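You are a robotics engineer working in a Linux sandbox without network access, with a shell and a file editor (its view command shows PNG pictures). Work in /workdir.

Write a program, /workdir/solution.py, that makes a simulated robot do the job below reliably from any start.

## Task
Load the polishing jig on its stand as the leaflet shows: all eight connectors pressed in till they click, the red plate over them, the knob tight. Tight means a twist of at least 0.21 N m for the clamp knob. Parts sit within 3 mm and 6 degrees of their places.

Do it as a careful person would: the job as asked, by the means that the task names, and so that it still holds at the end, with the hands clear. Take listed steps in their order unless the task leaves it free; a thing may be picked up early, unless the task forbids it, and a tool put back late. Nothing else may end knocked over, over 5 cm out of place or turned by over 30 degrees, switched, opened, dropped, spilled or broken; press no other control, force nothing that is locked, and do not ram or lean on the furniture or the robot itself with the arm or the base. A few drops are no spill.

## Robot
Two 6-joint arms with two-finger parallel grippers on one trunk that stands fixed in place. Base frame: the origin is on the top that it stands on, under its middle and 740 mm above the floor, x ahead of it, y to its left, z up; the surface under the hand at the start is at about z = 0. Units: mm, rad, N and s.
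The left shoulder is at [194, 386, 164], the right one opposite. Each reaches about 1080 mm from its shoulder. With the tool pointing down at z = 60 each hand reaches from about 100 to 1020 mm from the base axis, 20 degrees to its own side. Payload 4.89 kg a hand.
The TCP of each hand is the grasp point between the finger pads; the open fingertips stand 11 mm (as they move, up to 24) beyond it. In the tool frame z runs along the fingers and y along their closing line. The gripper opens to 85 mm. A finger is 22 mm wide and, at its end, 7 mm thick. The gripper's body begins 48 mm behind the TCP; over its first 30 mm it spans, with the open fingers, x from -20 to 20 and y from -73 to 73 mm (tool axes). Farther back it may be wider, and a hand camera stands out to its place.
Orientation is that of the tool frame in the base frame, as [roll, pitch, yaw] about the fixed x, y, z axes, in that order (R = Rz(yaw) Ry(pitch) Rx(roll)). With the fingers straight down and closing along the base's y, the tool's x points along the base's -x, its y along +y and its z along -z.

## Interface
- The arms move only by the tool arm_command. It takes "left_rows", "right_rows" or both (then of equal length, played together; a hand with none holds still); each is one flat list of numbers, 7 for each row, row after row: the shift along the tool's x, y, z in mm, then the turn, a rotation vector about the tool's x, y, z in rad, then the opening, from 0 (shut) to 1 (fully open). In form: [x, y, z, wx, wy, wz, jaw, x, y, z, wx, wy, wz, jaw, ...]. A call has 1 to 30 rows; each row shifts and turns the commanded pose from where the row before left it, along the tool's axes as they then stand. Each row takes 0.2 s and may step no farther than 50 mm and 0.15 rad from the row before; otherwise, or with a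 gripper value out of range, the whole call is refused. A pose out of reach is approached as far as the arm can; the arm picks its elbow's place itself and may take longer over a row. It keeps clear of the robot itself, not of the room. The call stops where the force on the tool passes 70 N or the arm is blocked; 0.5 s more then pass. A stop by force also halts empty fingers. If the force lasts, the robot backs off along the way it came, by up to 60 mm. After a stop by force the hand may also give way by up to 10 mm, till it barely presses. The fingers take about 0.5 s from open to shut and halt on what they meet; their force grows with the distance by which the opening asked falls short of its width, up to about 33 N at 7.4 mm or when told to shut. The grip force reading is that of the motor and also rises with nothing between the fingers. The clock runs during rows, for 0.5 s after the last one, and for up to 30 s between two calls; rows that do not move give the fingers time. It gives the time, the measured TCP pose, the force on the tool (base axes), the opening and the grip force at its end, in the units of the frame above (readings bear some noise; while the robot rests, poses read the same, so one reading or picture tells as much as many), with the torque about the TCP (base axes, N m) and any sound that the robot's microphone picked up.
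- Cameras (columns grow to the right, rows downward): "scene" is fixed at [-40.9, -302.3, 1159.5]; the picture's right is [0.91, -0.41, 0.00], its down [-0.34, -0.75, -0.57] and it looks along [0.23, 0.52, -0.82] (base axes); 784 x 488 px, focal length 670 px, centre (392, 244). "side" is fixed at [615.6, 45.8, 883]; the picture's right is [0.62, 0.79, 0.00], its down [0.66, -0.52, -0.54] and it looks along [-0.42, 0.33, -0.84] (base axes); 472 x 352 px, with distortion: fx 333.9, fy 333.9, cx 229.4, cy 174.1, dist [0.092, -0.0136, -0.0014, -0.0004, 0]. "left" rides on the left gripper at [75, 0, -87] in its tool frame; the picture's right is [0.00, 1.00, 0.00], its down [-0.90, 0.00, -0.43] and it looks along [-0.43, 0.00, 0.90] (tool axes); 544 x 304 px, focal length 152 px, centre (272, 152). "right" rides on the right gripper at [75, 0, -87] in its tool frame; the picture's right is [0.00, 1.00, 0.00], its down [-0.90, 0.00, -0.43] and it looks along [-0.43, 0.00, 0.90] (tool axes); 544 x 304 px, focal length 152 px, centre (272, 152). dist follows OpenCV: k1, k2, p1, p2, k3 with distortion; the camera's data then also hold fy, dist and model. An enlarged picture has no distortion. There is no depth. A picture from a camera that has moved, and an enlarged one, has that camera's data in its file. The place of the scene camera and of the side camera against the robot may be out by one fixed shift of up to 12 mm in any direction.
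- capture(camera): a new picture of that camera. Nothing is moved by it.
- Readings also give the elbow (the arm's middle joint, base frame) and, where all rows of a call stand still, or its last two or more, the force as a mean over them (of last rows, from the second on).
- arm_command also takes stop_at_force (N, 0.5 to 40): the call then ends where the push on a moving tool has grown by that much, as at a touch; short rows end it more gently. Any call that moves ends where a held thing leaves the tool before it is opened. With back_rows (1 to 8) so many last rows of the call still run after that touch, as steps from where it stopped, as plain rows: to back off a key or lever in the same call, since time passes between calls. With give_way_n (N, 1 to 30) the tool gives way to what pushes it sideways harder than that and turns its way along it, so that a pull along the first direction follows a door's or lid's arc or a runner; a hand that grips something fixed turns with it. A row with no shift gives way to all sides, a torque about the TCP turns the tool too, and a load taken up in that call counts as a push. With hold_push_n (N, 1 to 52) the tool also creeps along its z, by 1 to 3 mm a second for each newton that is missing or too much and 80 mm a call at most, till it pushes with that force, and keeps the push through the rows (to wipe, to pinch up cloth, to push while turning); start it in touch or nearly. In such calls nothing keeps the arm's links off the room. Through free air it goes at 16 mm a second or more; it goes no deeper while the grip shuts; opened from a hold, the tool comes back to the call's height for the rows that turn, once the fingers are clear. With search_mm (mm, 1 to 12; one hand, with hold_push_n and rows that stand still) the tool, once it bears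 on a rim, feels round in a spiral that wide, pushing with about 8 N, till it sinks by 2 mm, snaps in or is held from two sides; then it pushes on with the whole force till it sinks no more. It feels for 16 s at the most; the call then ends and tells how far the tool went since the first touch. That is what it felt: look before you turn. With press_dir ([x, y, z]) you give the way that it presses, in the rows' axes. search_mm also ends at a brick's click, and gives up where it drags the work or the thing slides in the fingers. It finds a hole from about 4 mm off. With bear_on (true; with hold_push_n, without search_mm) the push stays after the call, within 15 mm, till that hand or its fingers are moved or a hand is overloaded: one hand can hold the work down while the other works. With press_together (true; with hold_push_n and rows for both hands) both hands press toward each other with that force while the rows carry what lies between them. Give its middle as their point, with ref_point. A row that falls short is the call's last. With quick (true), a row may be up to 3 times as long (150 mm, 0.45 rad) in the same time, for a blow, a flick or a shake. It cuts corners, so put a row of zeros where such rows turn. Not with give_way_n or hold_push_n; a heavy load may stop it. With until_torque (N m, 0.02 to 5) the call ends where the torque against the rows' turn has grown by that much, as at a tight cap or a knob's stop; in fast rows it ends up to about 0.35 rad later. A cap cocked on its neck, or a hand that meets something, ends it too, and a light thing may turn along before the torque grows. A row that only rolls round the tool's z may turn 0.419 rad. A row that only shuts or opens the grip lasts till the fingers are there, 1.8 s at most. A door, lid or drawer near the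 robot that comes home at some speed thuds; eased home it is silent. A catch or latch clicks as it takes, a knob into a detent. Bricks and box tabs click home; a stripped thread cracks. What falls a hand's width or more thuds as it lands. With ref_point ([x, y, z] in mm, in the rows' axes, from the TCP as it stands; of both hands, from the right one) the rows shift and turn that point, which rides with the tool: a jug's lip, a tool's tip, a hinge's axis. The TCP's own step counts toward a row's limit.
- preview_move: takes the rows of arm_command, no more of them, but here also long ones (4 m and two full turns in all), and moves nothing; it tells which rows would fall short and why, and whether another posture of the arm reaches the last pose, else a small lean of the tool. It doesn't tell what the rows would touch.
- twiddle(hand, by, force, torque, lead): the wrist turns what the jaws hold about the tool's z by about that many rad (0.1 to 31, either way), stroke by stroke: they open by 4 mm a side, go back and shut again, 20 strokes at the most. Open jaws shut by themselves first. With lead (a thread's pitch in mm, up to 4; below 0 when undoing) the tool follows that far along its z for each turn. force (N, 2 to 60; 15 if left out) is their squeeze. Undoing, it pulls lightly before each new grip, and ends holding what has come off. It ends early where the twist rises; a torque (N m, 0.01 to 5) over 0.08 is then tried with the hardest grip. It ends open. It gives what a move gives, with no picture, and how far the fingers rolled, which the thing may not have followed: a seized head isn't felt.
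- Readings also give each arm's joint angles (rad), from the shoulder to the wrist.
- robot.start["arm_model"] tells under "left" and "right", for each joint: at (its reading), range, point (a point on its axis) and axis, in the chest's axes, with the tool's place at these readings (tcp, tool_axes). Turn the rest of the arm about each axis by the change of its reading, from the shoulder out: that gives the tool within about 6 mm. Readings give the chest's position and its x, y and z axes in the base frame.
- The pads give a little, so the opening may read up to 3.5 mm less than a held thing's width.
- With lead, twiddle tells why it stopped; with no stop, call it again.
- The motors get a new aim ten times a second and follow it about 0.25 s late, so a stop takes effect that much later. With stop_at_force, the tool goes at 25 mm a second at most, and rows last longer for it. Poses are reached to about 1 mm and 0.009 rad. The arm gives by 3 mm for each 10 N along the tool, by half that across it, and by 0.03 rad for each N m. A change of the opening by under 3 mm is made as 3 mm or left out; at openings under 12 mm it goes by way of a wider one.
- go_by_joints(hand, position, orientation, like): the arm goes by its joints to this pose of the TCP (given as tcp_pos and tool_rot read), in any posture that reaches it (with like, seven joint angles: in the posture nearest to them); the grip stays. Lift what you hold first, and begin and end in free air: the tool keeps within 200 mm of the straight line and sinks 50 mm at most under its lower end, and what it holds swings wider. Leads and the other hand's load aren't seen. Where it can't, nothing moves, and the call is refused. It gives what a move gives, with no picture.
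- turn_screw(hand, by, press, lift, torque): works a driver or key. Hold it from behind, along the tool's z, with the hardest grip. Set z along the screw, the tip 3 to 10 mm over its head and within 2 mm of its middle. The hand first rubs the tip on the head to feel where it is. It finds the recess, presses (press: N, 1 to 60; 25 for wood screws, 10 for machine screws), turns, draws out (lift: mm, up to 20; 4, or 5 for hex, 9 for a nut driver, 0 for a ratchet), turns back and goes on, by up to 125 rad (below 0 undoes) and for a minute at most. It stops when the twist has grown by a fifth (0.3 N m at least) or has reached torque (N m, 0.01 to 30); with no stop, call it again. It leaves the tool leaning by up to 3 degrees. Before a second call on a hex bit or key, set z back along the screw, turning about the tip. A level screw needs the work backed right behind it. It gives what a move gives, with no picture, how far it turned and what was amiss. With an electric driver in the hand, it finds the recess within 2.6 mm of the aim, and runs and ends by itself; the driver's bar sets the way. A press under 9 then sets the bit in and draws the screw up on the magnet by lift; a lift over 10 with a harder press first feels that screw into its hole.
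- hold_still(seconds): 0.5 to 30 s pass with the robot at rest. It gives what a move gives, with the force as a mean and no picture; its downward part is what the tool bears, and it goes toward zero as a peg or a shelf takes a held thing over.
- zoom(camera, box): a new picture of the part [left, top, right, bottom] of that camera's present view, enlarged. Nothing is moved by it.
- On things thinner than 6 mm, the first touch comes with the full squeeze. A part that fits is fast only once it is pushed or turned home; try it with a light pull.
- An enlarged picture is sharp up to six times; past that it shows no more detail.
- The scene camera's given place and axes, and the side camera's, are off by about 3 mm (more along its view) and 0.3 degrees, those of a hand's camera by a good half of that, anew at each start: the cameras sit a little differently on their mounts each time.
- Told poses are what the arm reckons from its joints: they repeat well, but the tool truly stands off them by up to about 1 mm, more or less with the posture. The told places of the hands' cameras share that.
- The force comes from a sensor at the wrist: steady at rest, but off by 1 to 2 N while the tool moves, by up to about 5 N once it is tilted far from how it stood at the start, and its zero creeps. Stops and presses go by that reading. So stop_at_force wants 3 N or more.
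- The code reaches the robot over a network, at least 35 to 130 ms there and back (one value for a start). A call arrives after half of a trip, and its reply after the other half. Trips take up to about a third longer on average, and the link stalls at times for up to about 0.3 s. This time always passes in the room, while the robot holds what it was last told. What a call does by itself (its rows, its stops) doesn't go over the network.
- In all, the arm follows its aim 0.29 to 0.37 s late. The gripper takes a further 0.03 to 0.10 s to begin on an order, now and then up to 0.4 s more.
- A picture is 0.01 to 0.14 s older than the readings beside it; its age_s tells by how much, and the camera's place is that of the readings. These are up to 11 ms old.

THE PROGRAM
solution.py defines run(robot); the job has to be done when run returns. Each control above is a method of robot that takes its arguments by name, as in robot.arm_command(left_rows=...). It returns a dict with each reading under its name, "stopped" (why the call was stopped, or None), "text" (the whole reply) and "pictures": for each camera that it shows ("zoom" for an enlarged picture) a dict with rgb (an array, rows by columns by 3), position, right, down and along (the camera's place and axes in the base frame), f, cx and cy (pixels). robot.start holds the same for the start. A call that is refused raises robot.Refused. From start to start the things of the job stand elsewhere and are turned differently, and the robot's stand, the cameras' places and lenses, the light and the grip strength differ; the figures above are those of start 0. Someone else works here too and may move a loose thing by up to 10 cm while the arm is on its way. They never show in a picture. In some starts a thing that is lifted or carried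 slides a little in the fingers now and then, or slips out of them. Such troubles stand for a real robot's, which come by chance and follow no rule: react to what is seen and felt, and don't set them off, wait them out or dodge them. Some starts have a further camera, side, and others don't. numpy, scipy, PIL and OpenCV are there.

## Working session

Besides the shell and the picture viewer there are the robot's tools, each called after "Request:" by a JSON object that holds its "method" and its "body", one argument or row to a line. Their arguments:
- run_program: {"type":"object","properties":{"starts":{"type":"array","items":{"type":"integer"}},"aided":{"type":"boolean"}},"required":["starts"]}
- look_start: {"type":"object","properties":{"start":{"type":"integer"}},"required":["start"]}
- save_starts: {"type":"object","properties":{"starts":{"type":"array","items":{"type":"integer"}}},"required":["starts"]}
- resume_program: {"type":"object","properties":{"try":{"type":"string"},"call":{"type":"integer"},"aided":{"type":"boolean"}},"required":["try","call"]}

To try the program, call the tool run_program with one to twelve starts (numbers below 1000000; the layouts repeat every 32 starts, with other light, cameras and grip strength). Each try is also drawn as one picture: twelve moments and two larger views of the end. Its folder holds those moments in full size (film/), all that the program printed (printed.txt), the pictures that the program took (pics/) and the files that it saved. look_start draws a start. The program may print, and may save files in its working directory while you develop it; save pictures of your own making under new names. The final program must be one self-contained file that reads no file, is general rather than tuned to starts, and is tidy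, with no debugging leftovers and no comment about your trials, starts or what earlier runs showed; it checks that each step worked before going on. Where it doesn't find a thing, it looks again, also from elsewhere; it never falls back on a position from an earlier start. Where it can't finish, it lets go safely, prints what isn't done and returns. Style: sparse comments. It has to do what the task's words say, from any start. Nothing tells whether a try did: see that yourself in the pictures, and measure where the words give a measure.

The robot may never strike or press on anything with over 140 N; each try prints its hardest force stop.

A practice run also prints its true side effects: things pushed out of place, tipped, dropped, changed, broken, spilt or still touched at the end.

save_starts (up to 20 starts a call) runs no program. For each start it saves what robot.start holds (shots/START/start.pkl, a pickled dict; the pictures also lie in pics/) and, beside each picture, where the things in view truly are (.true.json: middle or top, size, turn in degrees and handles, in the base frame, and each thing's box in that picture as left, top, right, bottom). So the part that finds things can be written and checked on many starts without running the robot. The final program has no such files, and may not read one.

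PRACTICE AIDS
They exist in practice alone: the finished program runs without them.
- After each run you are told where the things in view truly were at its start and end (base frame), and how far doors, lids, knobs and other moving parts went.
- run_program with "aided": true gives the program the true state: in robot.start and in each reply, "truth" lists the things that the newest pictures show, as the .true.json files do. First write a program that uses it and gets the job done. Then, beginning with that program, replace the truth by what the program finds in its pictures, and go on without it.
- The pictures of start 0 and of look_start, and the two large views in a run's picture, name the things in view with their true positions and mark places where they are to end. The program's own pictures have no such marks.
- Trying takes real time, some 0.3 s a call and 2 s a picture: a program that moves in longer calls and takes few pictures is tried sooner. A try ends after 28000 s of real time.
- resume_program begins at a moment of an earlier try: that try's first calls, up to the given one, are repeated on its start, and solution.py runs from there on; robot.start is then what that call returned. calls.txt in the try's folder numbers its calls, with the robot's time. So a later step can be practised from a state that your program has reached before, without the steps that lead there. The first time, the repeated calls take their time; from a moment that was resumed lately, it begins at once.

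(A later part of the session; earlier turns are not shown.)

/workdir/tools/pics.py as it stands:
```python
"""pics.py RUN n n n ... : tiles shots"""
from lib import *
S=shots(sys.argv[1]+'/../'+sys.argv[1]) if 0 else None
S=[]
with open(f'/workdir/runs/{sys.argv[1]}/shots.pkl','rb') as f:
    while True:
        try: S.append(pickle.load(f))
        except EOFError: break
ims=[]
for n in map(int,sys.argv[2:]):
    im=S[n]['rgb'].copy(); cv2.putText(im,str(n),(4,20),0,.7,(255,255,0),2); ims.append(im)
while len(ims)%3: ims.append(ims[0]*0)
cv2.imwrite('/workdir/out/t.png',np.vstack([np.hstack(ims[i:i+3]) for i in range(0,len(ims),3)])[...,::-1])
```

```bash
cd /workdir && echo == 27; awk '/STEP load_plate/{p=1} p' runs/021_start27/log.txt | grep -E "^(STEP|SETBACK|PLAN|TUMB)|pressed|gripped" | sed 's/  */ /g' | awk '/pressed/{printf "%s ", $7; next} {print substr($0,1,110)}' | head -50; echo; echo == 24; grep -n -B8 -A6 "70\.\|passes\|hardest" runs/021_start24/log.txt | grep -B8 -A6 "^[0-9]*:! .*stopped" | grep -v "FORCE" | head -0; grep -n "^!" runs/021_start24/log.txt | grep stopped | grep -v FORCE | cut -c1-260
```

```text
== 27
STEP load_plate 676.4
PLAN left None 19 -> None 10 hold 0 lean 0.0 cost 0.0 0.01
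 gripped 26.9 [-0.1 0.0 32.2 y-75.0 t0.1]
24.0] 24.1] 24.3] 29.1] 29.7] 29.6] 29.2] 29.0] 29.3] 29.4] 29.4] 29.1] 29.0] 29.0] 28.8] 28.8] 28.7] 29.3] SETBACK load_plate the plate doesn't go into its place
STEP load_plate 993.8
TUMBLED plate [60, 61, 62] [311.8 792.0 20.0] [312.4 792.7 2.5 y11.3 t0.1] sc 0.92 n 434 true [-0.42 1.29 -2.5
PLAN left None 16 -> None 10 hold 0 lean 0.0 cost 0.0 0.0
 gripped 26.9 [-0.0 0.0 32.2 y-120.1 t0.0]
23.5] 30.1] 29.8] 29.8] 23.5] 23.9] 30.0] 29.8] 29.5] 29.8] 25.7] 28.5] 28.8] 28.7] 28.9] 34.9] 28.8] 35.3] SETBACK load_plate the plate doesn't go into its place
STEP load_plate 1315.8
TUMBLED plate [83, 84, 85] [312.8 794.8 20.0] [313.2 795.1 2.1 y3.8 t0.1] sc 0.92 n 435 true [-0.25 0.90 -2.12
PLAN left None 17 -> None 11 hold 0 lean 0.0 cost 0.0 0.0
 gripped 26.9 [-0.0 0.0 32.8 y-105.0 t0.2]
23.7] 28.5] 29.8] 29.9] 30.1] 29.8] 30.1] 29.9] 29.9] 29.8] 29.9] 29.7] 29.9] 29.9] 29.9] 29.4] 29.9] 26.5] SETBACK load_plate the plate doesn't go into its place
STEP load_plate 1616.3
TUMBLED plate [106, 107, 108] [313.0 797.2 20.0] [313.8 797.5 2.3 y11.5 t0.1] sc 0.94 n 386 true [-0.76 1.49 -
PLAN left None 16 -> None 10 hold 0 lean 0.0 cost 0.0 0.01
 gripped 26.9 [0.1 0.0 31.9 y-119.7 t0.5]
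25.7] 29.9] 29.7] 29.6] 29.7] 29.7] 29.8] 29.6] 29.8] 29.8] 28.7] 29.6] 29.3] 28.5] 29.7] 29.2] 35.3] 35.0] SETBACK load_plate the plate doesn't go into its place
STEP load_plate 1898.0
TUMBLED plate [129, 130, 131] [313.9 798.8 20.0] [314.4 798.7 2.2 y4.2 t0.3] sc 0.96 n 389 true [-0.43 1.33 -2
PLAN left None 17 -> None 11 hold 0 lean 0.0 cost 0.0 0.0
 gripped 26.9 [0.8 0.0 32.2 y-105.0 t0.2]
25.0] 27.6] 29.5] 29.3] 29.3] 29.2] 28.4] 29.3] 29.3] 29.2] 28.7] 28.3] 28.4] 28.8] 35.2] 35.0] 27.5] 28.8] SETBACK load_plate the plate doesn't go into its place
STEP load_plate 2200.1
TUMBLED plate [152, 153, 154] [315.4 803.1 20.0] [315.4 802.9 2.5 y-33.3 t0.1] sc 0.91 n 390 true [-0.44 1.13 
PLAN left None 19 -> None 10 hold 0 lean 0.0 cost 0.0 0.01
 gripped 26.9 [0.3 0.0 32.2 y-75.0 t0.2]
24.9] 28.6] 29.4] 29.3] 29.6] 29.5] 29.5] 29.4] 29.2] 29.2] 29.2] 29.3] 29.3] 29.4] 29.1] 35.1] 29.3] 35.0] SETBACK load_plate the plate doesn't go into its place
STEP load_plate 2482.3
TUMBLED plate [175, 176, 177] [315.3 803.2 20.0] [316.4 802.8 2.2 y4.4 t0.1] sc 0.95 n 436 true [-0.45 1.22 -2
PLAN left None 17 -> None 11 hold 0 lean 0.0 cost 0.0 0.0
 gripped 26.9 [-0.2 0.0 31.8 y-105.1 t0.0]
24.7] 27.3] 28.5] 29.3] 29.2] 29.2] 29.2] 0.42] STEP load_knob 2642.4
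PLAN left None 31 -> None 22 hold 0 lean 0.0 cost 0.0 0.01
 gripped 29.2 [-0.2 0.0 28.4 y-127.8 t0.3]
-0.36] 
== 24
262:! 352.2 l [213.4 576.2 70.9] f [-3.06 -0.37 4.12] tq [-0.07 0.01 0.00] w 14.0 {'stopped': 'row 1 (left hand): the force on the tool passed its limit at 70 N (the readings are from after the stop); the '}
700:! 999.3 l [250.4 570.2 102.8] f [-0.40 -1.00 0.80] tq [0.09 0.01 -0.05] w 29.6 {'stopped': 'row 14 (left hand): the torque grew by the amount asked; the commanded pose is now the measured one'}
782:! 1072.1 l [249.6 570.3 103.1] f [0.10 0.10 0.10] tq [0.06 -0.03 -0.11] w 29.2 {'stopped': 'row 3 (left hand): the torque grew by the amount asked; the commanded pose is now the measured one'}
```

```bash
cd /workdir && for s in 8; do echo "=== $s"; grep -E "^(STEP|SETBACK|TUMBLED|PLAN|STRAY)|pressed|match jig|gripped" runs/021_start$s/log.txt | sed 's/  */ /g' | cut -c1-150 | head -48; done
```

```text
=== 8
STEP load_jig 2.1
 match jig 5 [242.5 694.8 0.1 y101.5 t0.0] sc 1.00 n 326
PLAN left None 12 -> None 12 hold 0 lean 0.0 cost 0.01 0.03
 match jig 7 [242.3 695.4 0.1 y101.5 t0.0] sc 0.98 n 522
 gripped 17.0 [-0.7 0.0 44.2 y-179.8 t0.1]
SETBACK load_jig let go on purpose
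STEP load_jig 51.8
TUMBLED jig [8, 9, 10] [276.5 529.3 20.0] [296.9 557.2 15.1 y119.2 t14.6] sc 0.98 n 507 true [0.24 0.15 -0.51] yaw -0 tilt 14
PLAN left None 12 -> None 12 hold 4 lean -0.2 cost 0.04 0.12
 match jig 12 [296.5 557.9 15.0 y119.3 t14.6] sc 0.95 n 575
 gripped 17.0 [5.8 0.0 44.9 y-180.0 t11.4]
SETBACK load_jig let go on purpose
STEP load_jig 101.4
TUMBLED jig [13, 14, 15] [300.8 410.4 20.0] [300.2 412.2 25.7 y90.5 t3.3] sc 0.88 n 695 true [-0.19 -0.21 -0.19] yaw -0 tilt 3
PLAN left None 13 -> None 13 hold 0 lean 0.0 cost 0.05 0.02
 match jig 17 [300.2 412.2 25.4 y90.4 t3.3] sc 0.98 n 444
 gripped 18.1 [0.4 0.0 44.0 y-164.8 t0.1]
 pressed 0.0 0.0 left [-0.38 0.64 3.98] []
 match jig 19 [299.8 409.9 24.3 y89.6 t0.0] sc 0.71 n 450
STEP load_connector 165.6
PLAN left 5 1 -> 2 3 hold 2 lean -0.1 cost 0.09 0.13
 gripped 8.9 [2.2 0.0 40.9 y89.9 t5.7]
 match jig 23 [299.5 409.5 24.7 y89.1 t0.0] sc 0.67 n 528
 pressed 0.0 0.0 left [0.24 -0.01 5.84] []
 pressed on [0.74 0.39 1.74] ['snap']
STEP load_connector 235.5
PLAN left 7 1 -> 1 1 hold 1 lean 0.1 cost 0.09 0.11
 gripped 9.2 [-2.2 0.0 42.1 y90.1 t5.5]
 match jig 26 [299.5 409.4 26.7 y90.4 t0.0] sc 0.52 n 493
TUMBLED jig [27, 28, 29] [299.5 409.5 20.0] [299.6 408.7 26.4 y89.6 t3.3] sc 0.85 n 613 true [0.31 0.26 -0.80] yaw -1 tilt 3
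PLAN left None 13 -> None 13 hold 0 lean 0.0 cost 0.05 0.02
 match jig 31 [299.9 409.0 25.5 y89.6 t3.3] sc 0.94 n 428
 gripped 18.1 [0.4 0.0 44.6 y-165.0 t0.1]
 pressed 0.0 0.0 left [0.22 -0.49 5.70] []
 pressed 0.0 0.0 left [0.07 -0.16 5.83] []
 pressed 0.9 0.0 left [0.72 0.53 5.98] []
 pressed 0.45 0.78 left [-0.19 0.62 5.78] []
 pressed -0.45 0.78 left [-0.14 0.08 3.96] []
 match jig 37 [300.1 410.2 24.4 y89.9 t0.0] sc 0.64 n 466
SETBACK load_connector the jig has moved
STEP load_connector 400.4
STRAY 3 [281.0 306.0 17.7 y80.1 t0.9] sc 0.86 n 1306 settled [281.1 306.2 17.7 y80.1 t0.0] true [0.85 0.82 -1.23] yaw 13 tilt 0
PLAN left 7 1 -> 1 1 hold 1 lean 0.1 cost 0.09 0.11
 gripped 8.9 [-1.8 0.0 42.5 y89.9 t5.8]
 match jig 49 [300.4 409.6 25.4 y90.6 t0.0] sc 0.47 n 469
TUMBLED jig [50, 51, 52] [300.1 410.2 20.0] [299.8 408.9 25.7 y90.0 t3.3] sc 0.94 n 609 true [0.16 0.14 -0.17] yaw -0 tilt 3
PLAN left None 13 -> None 13 hold 0 lean 0.0 cost 0.05 0.02
 match jig 54 [300.1 409.3 25.6 y89.9 t3.3] sc 0.94 n 427
```

```bash
cd /workdir && grep "match stand" runs/021_start8/log.txt | head -5; ls runs/021_start27/pics | tail -4; python3 - <<'E'
import glob,json
for r in sorted(glob.glob('/workdir/runs/02[01]_start*')):
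    fs=sorted(glob.glob(r+'/pics/*.true.json'),key=lambda f:int(f.split('/')[-1].split('_')[0]))
    for f in fs[::-1]:
        c=[t for t in json.load(open(f))['things'] if t['name']=='unpolished connector' and 57<t['centre'][2]<60]
        if len(c)>=7: print(r[-12:],[t.get('tilt') for t in c]); break
E
sed -n 236,270p runs/021_start24/log.txt | cut -c1-130
```

```text
  match stand 2 [300.0 419.2 0.6 y90.1 t0.0] sc 0.98 n 207
  match stand 6 [300.2 419.3 -0.6 y90.1 t0.0] sc 0.90 n 174
  match stand 11 [300.0 413.9 -0.8 y90.1 t0.0] sc 0.71 n 175
  match stand 16 [300.4 410.0 -0.5 y90.0 t0.0] sc 0.72 n 142
  match stand 30 [300.9 409.9 -0.3 y90.0 t0.0] sc 0.79 n 114
972_zoom.json
972_zoom.png
989_zoom.json
989_zoom.png
. 318.1 l [212.8 576.1 80.3] f [-0.20 0.50 0.30] tq [-0.03 -0.05 0.02] w 8.1 
. 319.0 l [213.1 576.4 78.1] f [1.20 1.30 2.50] tq [-0.04 -0.07 0.01] w 8.1 
. 319.9 l [213.0 576.4 76.9] f [1.50 0.60 9.30] tq [-0.02 -0.02 0.04] w 8.1 
. 320.8 l [213.1 576.3 76.9] f [1.50 -0.50 12.8] tq [-0.08 -0.05 0.01] w 8.1 
. 321.7 l [213.0 576.4 76.8] f [1.40 -0.50 12.6] tq [-0.05 -0.03 0.00] w 8.1 
. 322.6 l [213.1 576.3 76.8] f [0.30 0.60 -0.10] tq [0.02 0.00 0.01] w 8.1 
  pressed 0.0 0.0 left [-0.28 0.47 5.48] []
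. 323.5 l [213.1 576.4 76.8] f [-0.60 -2.20 9.70] tq [-0.10 0.01 0.01] w 8.1 
. 324.4 l [212.9 576.6 76.1] f [0.80 -1.60 16.5] tq [-0.12 0.02 0.01] w 8.1 
. 326.3 l [212.7 576.3 75.4] f [-1.50 -3.60 16.7] tq [-0.10 -0.01 0.01] w 8.1 
. 327.8 l [212.7 576.3 75.1] f [-0.80 -1.20 15.4] tq [-0.07 0.01 -0.03] w 8.1 
. 329.7 l [212.7 576.4 74.5] f [-0.90 -3.80 13.4] tq [-0.14 0.06 0.00] w 8.1 
. 331.6 l [212.6 576.0 74.2] f [-1.00 -3.10 13.3] tq [-0.32 0.04 0.03] w 8.1 
. 333.1 l [212.5 575.8 73.8] f [-1.20 -3.50 13.8] tq [-0.21 -0.11 0.04] w 8.1 
. 335.0 l [212.3 575.7 73.5] f [-0.50 -2.40 9.30] tq [-0.11 -0.08 0.01] w 8.1 
. 335.9 l [212.4 575.9 73.5] f [-1.90 -5.00 19.8] tq [-0.21 -0.02 0.02] w 8.1 
. 337.8 l [212.2 576.2 73.0] f [-1.90 -5.10 19.2] tq [-0.13 0.01 -0.03] w 8.1 
. 339.7 l [212.3 576.1 72.7] f [-2.50 -4.20 16.0] tq [-0.19 0.03 0.00] w 8.1 
. 341.6 l [213.4 576.0 72.3] f [0.70 -3.20 16.1] tq [-0.20 0.00 0.00] w 8.1 
. 343.5 l [213.0 575.8 71.6] f [0.90 -6.20 14.4] tq [-0.30 -0.07 0.00] w 8.1 
. 345.4 l [212.9 575.8 71.1] f [-0.50 -4.50 13.3] tq [-0.29 -0.04 0.00] w 8.1 
. 347.3 l [212.9 575.6 70.5] f [1.00 -5.30 10.2] tq [-0.10 -0.16 0.01] w 8.1 
. 348.2 l [213.0 575.6 70.5] f [0.20 -4.00 19.1] tq [-0.15 -0.10 0.02] w 8.1 
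! 350.1 l [212.9 575.9 69.8] f [-0.20 -1.90 17.8] tq [-0.13 -0.01 0.00] w 8.1 {'heard': 'snap'}
. 351.2 l [212.9 575.9 69.7] f [-1.20 0.20 -0.60] tq [-0.12 -0.18 0.04] w 8.1 
  pressed on [-0.38 -0.03 -1.52] ['snap']
! 352.2 l [213.4 576.2 70.9] f [-3.06 -0.37 4.12] tq [-0.07 0.01 0.00] w 14.0 {'stopped': 'row 1 (left hand): the force on the too
. 353.8 l [212.8 576.3 95.9] f [-0.20 0.10 -0.90] tq [-0.04 0.00 -0.01] w 14.0 
. 355.1 l [213.0 576.0 150.6] f [-0.30 0.10 -0.90] tq [-0.02 -0.02 -0.02] w 14.0 
STEP load_connector 355.1
PLAN left 2 1 -> 0 3 hold 1 lean 0.1 cost 0.09 0.17
. 360.0 l [316.8 357.3 147.3] f [0.10 -0.10 0.60] tq [0.02 0.00 0.00] w 14.0 
. 361.1 l [316.6 357.5 147.3] f [-0.14 0.15 0.40] tq [-0.04 -0.03 0.00] w 14.0 
  match holder 30 [341.6 348.6 -0.1 y105.1 t0.0] sc 0.81 n 346
. 362.2 l [316.6 357.5 147.3] f [-0.14 0.15 0.39] tq [-0.04 -0.01 0.00] w 16.8 
```

```bash
cd /workdir && for f in runs/01[5-9]*/log.txt runs/02*/log.txt; do awk -v f=$f '/^STEP load_jig/{n++} n==1 && /match stand/{a[++k]=$4" "$5" "$6" "$10} END{print substr(f,6,12), a[k-1], "->", a[k]}' $f; done | tr -d '[' | awk '{d=sqrt(($2-$7)^2+($3-$8)^2); printf "%s %.1f(%s,%s z%s) ", substr($1,10), d,$5,$10,$9} END{print ""}'; python3 tools/pics.py 021_start8 6 11 16; ls runs/021_start27/pics/*true* | tail -2; for s in 13 18 19 21; do echo "=== $s"; grep -E "^(STEP|SETBACK|TUMBLED|PLAN|STRAY)|set down|gripped" runs/021_start$s/log.txt | sed 's/  */ /g' | cut -c1-150 | tail -$([ $s = 13 ] && echo 30 || echo 5); done
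```

```text
11/ 250.2(-0.4, z) 14/ 198.0(-0.1, z) 18/ 299.0(0.3, z) 3/l 0.0(, z) 7/l 299.9(-0.2, z) 9/l 0.0(, z) 0/l 300.1(0.6, z) 12/ 301.1(0.1, z) 17/ 198.0(-0.1, z) 20/ 300.7(-0.1, z) 22/ 251.1(-0.1, z) 26/ 250.2(-0.2, z) 28/ 250.8(-0.1, z) 3/l 251.3(0.3, z) 30/ 299.8(-0.1, z) 4/l 197.2(-0.1, z) 7/l 300.8(0.4, z) 9/l 250.8(0.1, z) 0/l 299.9(0.5, z) 1/l 300.4(0.1, z) 11/ 250.0(-0.6, z) 12/ 300.7(-0.0, z) 17/ 197.7(0.4, z) 18/ 299.3(-0.5, z) 3/l 251.0(0.3, z) 4/l 197.2(0.0, z) 7/l 301.0(0.3, z) 9/l 250.7(0.2, z) 0/l 0.9(0.99,0.93 z0.6) 1/l 1.6(1.00,1.00 z0.0) 11/ 0.5(1.00,1.00 z-0.5) 12/ 0.6(0.93,0.99 z-0.2) 2/l 0.7(1.00,0.99 z-0.3) 3/l 1.4(1.00,0.99 z0.4) 4/l 0.7(0.95,0.95 z0.2) 5/l 0.4(1.00,0.99 z-0.2) 6/l 0.7(0.96,0.95 z-0.3) 7/l 1.8(0.76,1.00 z0.3) 7/l 0.0(, z) 0/l 0.8(1.00,0.93 z0.8) 1/l 1.5(0.99,1.00 z-0.1) 10/ 0.4(0.99,0.93 z-0.4) 13/ 0.1(0.76,0.99 z-0.0) 15/ 0.2(0.97,0.90 z0.2) 18/ 1.9(0.97,0.89 z-0.4) 25/ 0.2(1.00,0.99 z0.1) 5/l 0.3(1.00,1.00 z-0.0) 7/l 2.1(0.77,1.00 z0.3) 8/l 0.7(0.99,0.91 z-0.4) 1/l 1.5(1.00,1.00 z-0.0) 13/ 0.2(0.76,1.00 z0.1) 18/ 1.9(0.98,0.92 z-0.4) 19/ 0.5(1.00,1.00 z-0.2) 21/ 0.9(1.00,1.00 z0.1) 23/ 0.2(1.00,1.00 z-0.2) 24/ 0.2(1.00,0.99 z-0.3) 25/ 0.6(0.80,1.00 z0.0) 27/ 1.4(1.00,0.98 z0.2) 5/l 0.2(1.00,1.00 z0.2) 8/l 0.2(0.98,0.90 z-0.6) 
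=== 13
 gripped 30.0 [15.2 0.0 25.5 y94.3 t54.5]
SETBACK load_knob let go on purpose
STEP load_knob 979.0
TUMBLED knob [87, 88, 89] [313.7 404.6 20.0] [356.9 358.2 -2.4 y-27.9 t68.8] sc 0.55 n 29 true [156.4 57.6 13.8] yaw 43 tilt 90
TUMBLED knob [90, 91, 92] [494.0 404.0 20.0] [508.3 398.2 17.9 y15.3 t88.3] sc 0.73 n 118 true [1.26 1.15 -3.17] yaw -0 tilt 90
PLAN left None 11 -> None 17 hold 15 lean 0.95 cost 0.33 0.48
 gripped 30.0 [-14.6 0.0 25.8 y85.6 t54.4]
SETBACK load_knob let go on purpose
STEP load_knob 1042.9
TUMBLED knob [95, 96, 97] [347.7 427.8 20.0] [280.8 477.4 62.4 y-11.1 t74.2] sc 0.26 n 65 true [244.1 -38.8 -55.1] yaw -72 tilt 180
TUMBLED knob [98, 99, 100] [436.5 521.5 20.0] [497.9 467.1 97.3 y-1.8 t54.7] sc 0.45 n 87 true [21.2 -17.1 -93.1] yaw -81 tilt 180
TUMBLED knob [101, 102, 103] [456.5 234.0 20.0] [542.0 221.4 73.7 y172.6 t89.0] sc 0.47 n 57 true [-13.6 216.7 -63.9] yaw -76 tilt 180
TUMBLED knob [104, 105, 107] [49.0 -101.0 20.0] [-6.3 -18.9 58.1 y-15.2 t81.3] sc 0.39 n 88 true [536.0 476.4 -49.6] yaw -68 tilt 180
TUMBLED knob [109, 110, 111] [519.0 446.5 20.0] [524.8 446.9 -4.2 y-3.5 t4.9] sc 0.72 n 112 true [1.35 1.23 4.21] yaw -80 tilt 180
PLAN left None 11 -> None 12 hold 35 lean 0.92 cost 0.45 0.46
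 gripped 29.6 [-3.2 0.0 11.7 y-161.0 t37.1]
 set down [-0.20 0.22 -2.17 -0.01 0.01 -0.00]
SETBACK load_knob the knob had to be set down on its way
STEP load_knob 1203.7
TUMBLED knob [114, 115, 116] [300.0 613.0 20.0] [297.4 611.8 15.2 y3.8 t89.0] sc 0.73 n 110 true [0.44 0.20 0.01] yaw -4 tilt 90
SETBACK load_knob neither arm can bring the knob to its place
STEP load_knob 1267.9
TUMBLED knob [118, 119, 120] [297.4 611.8 20.0] [297.3 612.0 14.8 y0.3 t89.4] sc 0.73 n 102 true [0.51 0.01 0.34] yaw -0 tilt 90
SETBACK load_knob neither arm can bring the knob to its place
STEP load_knob 1332.5
TUMBLED knob [122, 123, 124] [297.3 612.0 20.0] [297.4 612.0 14.7 y1.8 t89.8] sc 0.84 n 102 true [0.31 -0.04 0.33] yaw -2 tilt 90
SETBACK load_knob neither arm can bring the knob to its place
STEP load_knob 1392.4
TUMBLED knob [126, 127, 128] [297.4 612.0 20.0] [297.2 611.9 15.1 y0.8 t89.4] sc 0.79 n 104 true [0.73 0.09 -0.03] yaw -1 tilt 90
SETBACK load_knob neither arm can bring the knob to its place
=== 18
PLAN left None 11 -> None 2 hold 0 lean 0.0 cost 0.0 0.0
 gripped 26.9 [0.2 0.0 31.0 y164.8 t0.3]
SETBACK load_plate let go on purpose
STEP load_plate 563.1
TUMBLED plate [43, 44, 45] [299.8 -80.0 20.0] [359.5 -106.8 22.5 y-18.2 t50.3] sc 0.25 n 117 true [-0.56 11.3 20.4] yaw 84 tilt 63
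=== 19
STRAY 3 [269.7 435.8 36.4 y43.2 t86.3] sc 0.89 n 2007 settled [269.7 435.8 36.4 y108.5 t86.3] true [1.54 -0.79 -0.65] yaw -90 tilt 90
SETBACK load_connector no connector can be brought to a free port
STEP load_connector 1112.7
STRAY 3 [269.3 436.0 35.7 y19.1 t88.0] sc 0.91 n 1997 settled [269.3 436.0 35.7 y109.1 t88.0] true [1.76 -1.00 -0.78] yaw 90 tilt 90
SETBACK load_connector no connector can be brought to a free port
=== 21
STRAY 3 [287.2 346.5 43.0 y78.5 t68.2] sc 0.78 n 1674 settled [287.2 346.5 45.2 y91.9 t68.2] true [0.00 -0.98 0.07] yaw -64 tilt 90
SETBACK load_connector no connector can be brought to a free port
STEP load_connector 1027.9
STRAY 3 [286.9 346.7 42.3 y-101.7 t68.9] sc 0.78 n 1648 settled [286.9 346.7 44.5 y91.8 t68.9] true [0.32 -1.06 0.38] yaw -64 tilt 90
SETBACK load_connector no connector can be brought to a free portls: cannot access 'runs/021_start27/pics/*true*': No such file or directory
```

View /workdir/out/t.png

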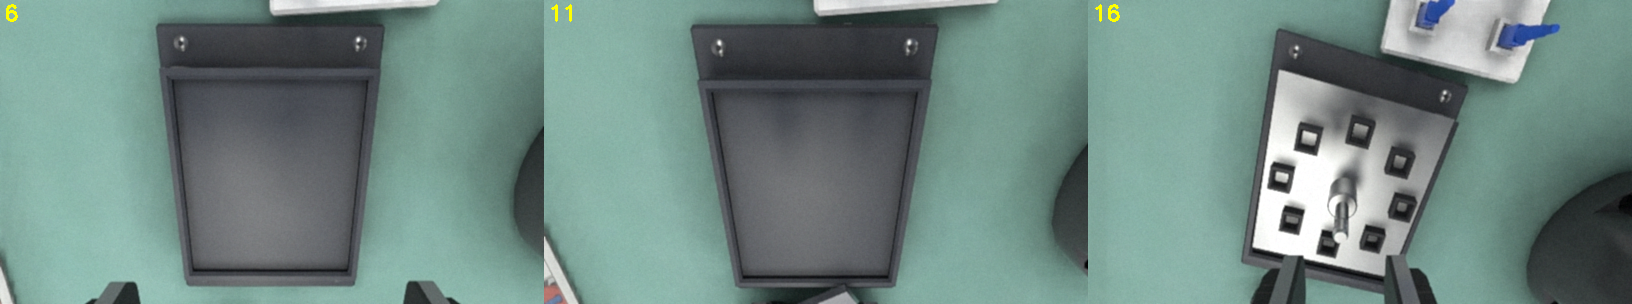

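```bash
cd /workdir && cat build.sh && wc -l src/*.py && cat src/00_head.py src/60_bench.py
```

```text
#!/bin/bash
# build.sh [final]
cd /workdir
if [ "$1" = final ]; then cat src/*.py | grep -v '# dbg$' > solution.py; else cat src/*.py tools/dbg.py $1 > solution.py; fi
python3 -m py_compile solution.py
   79 src/00_head.py
   83 src/10_shapes.py
   43 src/15_parts.py
  170 src/20_fit.py
  153 src/30_find.py
  115 src/35_loose.py
  380 src/40_hand.py
  142 src/50_plan.py
  245 src/60_bench.py
  147 src/62_handling.py
  186 src/65_stray.py
  238 src/70_job.py
 1981 total
"""Loads the polishing jig: jig on its stand, eight connectors, the red plate, the knob."""
from contextlib import suppress
from dataclasses import dataclass
from functools import cached_property, lru_cache
from itertools import islice, product

import cv2
import numpy as np
from scipy.ndimage import distance_transform_edt
from scipy.optimize import least_squares
from scipy.spatial.transform import Rotation
from scipy.special import expit

PI = np.pi
inv, norm = np.linalg.inv, np.linalg.norm


def wrap(angle, period=2 * PI):
    return (angle + period / 2) % period - period / 2


def turn(vector):
    return Rotation.from_rotvec(vector).as_matrix()


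def pose(position, rotation=np.eye(3)):
    T = np.eye(4)
    T[:3, :3], T[:3, 3] = rotation, position
    return T


def upright(x, y, z, yaw=0.0):
    return pose([x, y, z], turn([0, 0, yaw]))


def downward(x, y, z, yaw, lean=0.0):
    """A tool pose with the fingers down, then leant about their closing line, camera side up."""
    return pose([x, y, z], turn([0, 0, yaw]) @ turn([PI, 0, 0]) @ turn([0, lean, 0]))


def angles_of(tool):
    return np.arctan2(tool[0, 1], -tool[1, 1]), np.arctan2(tool[2, 0], -tool[2, 2])


def apply(T, points):
    return np.asarray(points, float) @ T[:3, :3].T + T[:3, 3]


def yaw_of(T):
    return np.arctan2(T[1, 0], T[0, 0])


def tilt_of(T):
    return np.arccos(min(1.0, abs(T[2, 2])))


def nudged(T, step):
    """T shifted by step[:3] and turned about its own origin by step[3:], in the outer axes."""
    return pose(T[:3, 3] + step[:3], turn(step[3:]) @ T[:3, :3])


def shifted(T, x=0.0, y=0.0, z=0.0):
    return pose(T[:3, 3] + [x, y, z], T[:3, :3])


def step_between(A, B):
    return np.r_[B[:3, 3] - A[:3, 3], Rotation.from_matrix(B[:3, :3] @ A[:3, :3].T).as_rotvec()]


def gap(A, B):
    return norm(A[:2, 3] - B[:2, 3])


class Failed(Exception):
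    pass


class Setback(Failed):
    """Something went wrong that another try may mend."""


# ---------------------------------------------------------------- what is known of the bench

BENCH_LOW, BENCH_HIGH, BENCH_CELL = (-80, -640), (640, 960), 5
BENCH = plan_grid(BENCH_LOW, BENCH_HIGH, BENCH_CELL)
BULK = np.array([[75, 0, -100, 35], [0, 0, -70, 65], [0, 0, -160, 50], [0, 0, -242, 65]])
FLAT = (3, 3, 1, 0, 0, 0.3)


@dataclass
class Seat:
    """A part's pose on a base; it meets the rim that much higher, and counts as in from within."""
    base: str
    T: np.ndarray
    rim: float
    within: float
    force: float
    firm: float = 0.0


KNOB_ENTRY, THREAD = 7.0, 7.2
SEATS = dict(jig=Seat("stand", pose([0, 0, STAND_FLOOR]), STAND_TOP - STAND_FLOOR, 4, 9),
             plate=Seat("jig", pose([0, 0, POST_TOP]), STUD_TOP - POST_TOP, 2.5, 9),
             knob=Seat("jig", pose([0, 0, STUD_TOP - KNOB_ENTRY]), KNOB_ENTRY, 4, 5))
PORT_SEATS = [Seat("jig", pose([*p, PORT_FLOOR]), PORT_TOP - PORT_FLOOR, 6, 14, 30) for p in PORTS]


class Bench:
    def __init__(self, robot):
        self.robot = robot
        self.hands = [Hand(robot, "left"), Hand(robot, "right")]
        self.active = None
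        self.where, self.handled = {}, set()
        self.sockets, self.ports, self.strays = EIGHT, (), []
        self.bare = np.zeros(BENCH.shape[:2], bool)
        self.room = np.zeros(BENCH.shape[:2])

    def shape(self, name):
        if name == "jig":
            return jig_with(self.ports)
        return holder_with(self.sockets) if name == "holder" else PARTS[name].shape

    def things(self, but=None, stray=None):
        parts = [(self.shape(name), T) for name, T in self.where.items() if name != but]
        return parts + [(CONNECTOR, T) for T in self.strays if T is not stray]

    def seat_pose(self, name):
        return self.where[SEATS[name].base] @ SEATS[name].T

    def use(self, hand, *places):
        """Makes room for a hand to work at the places."""
        for arm in self.hands:
            arm.mind(np.vstack([np.zeros(3), *(apply(T, shape.skeleton) for shape, T in self.things())]))
        track = np.vstack([np.linspace(hand.shoulder[:2], T[:2, 3], 12) for T in (hand.tcp, *places)])
        next(other for other in self.hands if other is not hand).keep_off(track)
        self.active = hand

    def note_bare(self, view):
        layer, covered = flatten(view, view.maps["mat"], BENCH, 0)
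        self.bare |= covered & (layer > 0.6)
        self.map_room()
        return view

    def map_room(self):
        free = self.bare.copy()
        for name, T in self.where.items():
            free |= norm(BENCH - T[:2, 3], axis=2) < PARTS[name].radius + 10
        free = cv2.medianBlur(free.astype(np.uint8), 5)
        self.room = BENCH_CELL * (distance_transform_edt(free) - distance_transform_edt(1 - free))

    def room_at(self, points):
        """How far the points lie inside the ground on which nothing unknown stands."""
        i, j = np.rint((points[..., :2] - BENCH_LOW) / BENCH_CELL).astype(int).T
        return self.room[np.clip(j, 0, len(self.room) - 1), np.clip(i, 0, self.room.shape[1] - 1)]

    def crowding(self, tool):
        """How deep the hand's bulk reaches in over unknown things, such as the leaflets."""
        points = apply(tool, BULK[:, :3])
        feared = np.minimum(300, 3 * (BULK[:, 3] - self.room_at(points)))
        return max(0, (feared - points[:, 2]).max()) / 800

    def room_to_lean(self, hand, tool):
        """Whether a far-leant hand has its wrist over open mat."""
        _, azimuth, _, _, height = hand.posture(tool)
        points = apply(tool, [[0, 0, -160], [0, 0, -TOOL_LENGTH], [0, 0, -TOOL_LENGTH]])[:, :2]
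        points[2] -= WRIST_LINK * np.array([np.cos(azimuth), np.sin(azimuth)])
        parts = [norm(points - T[:2, 3], axis=1).min() - PARTS[name].radius for name, T in self.where.items()]
        return self.room_at(points).min() > 70 and (height > 170 or min(parts) > 60)

    def scene(self):
        return self.note_bare(View(self.robot.capture(camera="scene")["pictures"]["scene"]))

    def overlook(self, T, hands=None):
        """Brings a hand high over a place, its camera facing it; None if neither can."""
        options = []
        for hand, swing, beyond in product(hands or self.hands, (0, 1.2, -1.2), (40, -40, 120)):
            reach = gap(T, pose(hand.shoulder))
            tool = hand.lookout(reach + beyond, hand.bearing(T[:3, 3]), swing)
            cost = gap(tool @ CAMERA_MOUNT, T) + reach / 5 + 100 * (hand is not self.active)
            options.append((cost, hand, tool))
        for _, hand, tool in sorted(options, key=lambda option: option[0])[:12]:
            self.use(hand, tool)
            if hand.way_to(tool):
                hand.go(tool)
                if hand.calibration < 0.9:
                    hand.calibrate()
                return hand
        return None

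    def prepare(self, hand, near):
        if not hand.calibration:
            self.overlook(near, [hand])

    def views_round(self, place, radius):
        """Enlarged pictures of a place, each from as different a side as the hands can reach."""
        options, sides = [], []
        for hand, beyond, aside, yaw in product(self.hands, (150, 75, 0, -75), (0, 130, -130, 220, -220), (0, 1.2, -1.2)):
            reach = norm(place[:2] - hand.shoulder[:2])
            tool = hand.lookout(reach + beyond, hand.bearing(place) + aside / max(reach, 220), yaw)
            ray = (tool @ CAMERA_MOUNT)[:3, 3] - place
            across, down, along = apply(inv(tool @ CAMERA_MOUNT), place)
            if hand.strain(tool) < 0.5 and ray[2] > 0.8 * norm(ray) and abs(across) < along and -0.8 < down / along < 0.05:
                options.append((hand, tool, ray / norm(ray), abs(yaw) / 30 + 0.2 * (hand is not self.active) - ray[2] / norm(ray) / 4))
        for _ in range(min(12, len(options))):
            merit = [min([0.55, *(norm(side - ray) for side in sides)]) - cost for _, _, ray, cost in options]
            hand, tool, ray, _ = options.pop(np.argmax(merit))
            self.use(hand, tool)
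            if hand.way_to(tool):
                hand.go(tool)
                sides.append(ray)
                if not hand.calibration:
                    hand.calibrate()
                yield hand.look(place + list(product((-radius, radius), (-radius, radius), (-20, 30))))

    def outlooks(self):
        """Ever more wide pictures: from the fixed camera, then from the hands."""
        yield self.scene()
        for y in (400, 0, -300, 750):
            if hand := self.overlook(upright(280, y, 0)):
                hand.grip(FULL_OPENING)
                yield self.note_bare(hand.look())
                yield self.scene()

    def match(self, view, name, T, reach=5.0, swing=0.1):
        loose = FLAT if name != "knob" else (3, 3, 0, 0, 0, 0)
        found = fit([view], self.shape(name), T, self.things(name), reach, swing * (name != "knob"), loose)
        found.score *= min(1, found.count / 40)
        note('  match', name, getattr(view, 'n', ''), found)  # dbg
        return found

    def close_look(self, hand, name, T):
        corners = apply(T, self.shape(name).corners)
        return hand.look(np.vstack([corners + [6, 6, 0], corners - [6, 6, 0]]))

    def inspect(self, name, guess):
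        """Looks for a part from above a guess at its place."""
        part, hand = PARTS[name], self.overlook(guess)
        if hand is None:
            return None
        wide = self.note_bare(hand.look())
        for _, T in spot(wide, part, guess[:2, 3] - 70, guess[:2, 3] + 70, 2):
            if self.taken(name, T):
                continue
            view = self.close_look(hand, name, T)
            T = next((T for _, T in spot(view, part, T[:2, 3] - 15, T[:2, 3] + 15, 1)), T)
            yaws = (0, -PI / 12, PI / 12) if name == "plate" else (0,)
            found = max((self.match(view, name, T @ upright(0, 0, 0, yaw), 6, 0.14) for yaw in yaws),
                        key=lambda f: f.score)
            if found.score > (0.45 if name == "holder" else 0.55):
                return found.T
        return None

    def inspect_all_round(self, name, guess):
        """Looks for a part that may have fallen, and so may lie any way up or on other things."""
        part, near = PARTS[name], np.r_[guess[:2, 3], 20]
        views = list(islice(self.views_round(near, part.radius + 50), 3))
        if len(views) < 2:
            return None
        found = fit_tumbled(views, part, self.shape(name), near, self.things(), self.seat_pose(name))
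        note('TUMBLED', name, [v.n for v in views], near, found, 'true', true_held(np.eye(4), name, found.T))  # dbg
        if found.score < 0.55 or found.count < 70:
            return None
        if found.T[2, 2] < np.cos(2 / part.radius):
            return found.T
        if name == "knob" and found.T[2, 3] < -3.5:
            return upright(*found.T[:2, 3], 0) @ KNOB_FLIPPED
        return upright(*found.T[:3, 3], yaw_of(found.T))

    def taken(self, name, T):
        return any(gap(T, other) < min(PARTS[key].radius, 55) for key, other in self.where.items() if key != name)

    def guesses(self, name, known):
        """Where a part may be, the likeliest places first."""
        if known is not None:
            yield known
        elif name in self.handled:
            yield self.active.tcp
        for view in self.outlooks():
            yield from [T for score, T in spot(view, PARTS[name], (-20, -520), (560, 900), 6)
                        if score > 0.15 and not self.taken(name, T) and self.room_at(T[:2, 3]) > -PARTS[name].radius - 20][:3]

    def find(self, name):
        known = self.where.pop(name, None)
        inspect = self.inspect_all_round if name in self.handled else self.inspect
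        T = next((T for guess in self.guesses(name, known) if (T := inspect(name, guess)) is not None), None)
        if T is None:
            raise Failed(f"the {name} can't be found")
        if known is not None and abs(wrap(yaw_of(T) - yaw_of(known))) > PI / 2:
            T = T @ upright(0, 0, 0, PI)
        self.where[name] = T
        self.map_room()
        note('FOUND', name, T)  # dbg

    def confirm(self, hand, name):
        """Measures a part anew from where the hand is; False if it isn't where it was."""
        found = self.match(self.close_look(hand, name, self.where[name]), name, self.where[name], 4, 0.05)
        there = found.score > (0.45 if name in ("holder", "knob") else 0.62)
        if there:
            self.where[name] = found.T
        return there

    def plan(self, sources, targets, dearest=12.0):
        """The cheapest way from a source to a target that the arm confirms it can go, or None."""
        confirmed = set()
        for _ in range(200):
            ways = [(cheapest(hand, sources, targets), hand) for hand in self.hands]
            way, hand = min(ways, key=lambda w: w[0][0] + 0.25 * (w[1] is not self.active))
            if way[0] > dearest:
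                return None
            _, a, i, b, j, n = way
            self.use(hand, a.T, b.T)
            for site, k in ((b, j), (a, i)):
                if (hand, site, k, n) not in confirmed and not hand.can_work(site.tool(k, n), site.T, site.grip.opening):
                    site.cost[hand][k, n] = np.inf
                    site.cost[hand][:, n] += 0.03
                    site.cost[hand] += 0.02
                    note('  out of reach', hand.name, site.key, k, n, np.array(hand.posture(site.tool(k, n))))  # dbg
                    break
                confirmed.add((hand, site, k, n))
            else:
                note('PLAN', hand.name, a.key, i, '->', b.key, j, 'hold', n, 'lean', angles_of(b.tool(j, n))[1], 'cost', a.cost[hand][i, n], b.cost[hand][j, n])  # dbg
                spin = upright(0, 0, 0, (j - i) * 2 * PI / a.grip.turns)
                return Plan(hand, a, b, a.grip.tool(i, n), spin)
        return None
```

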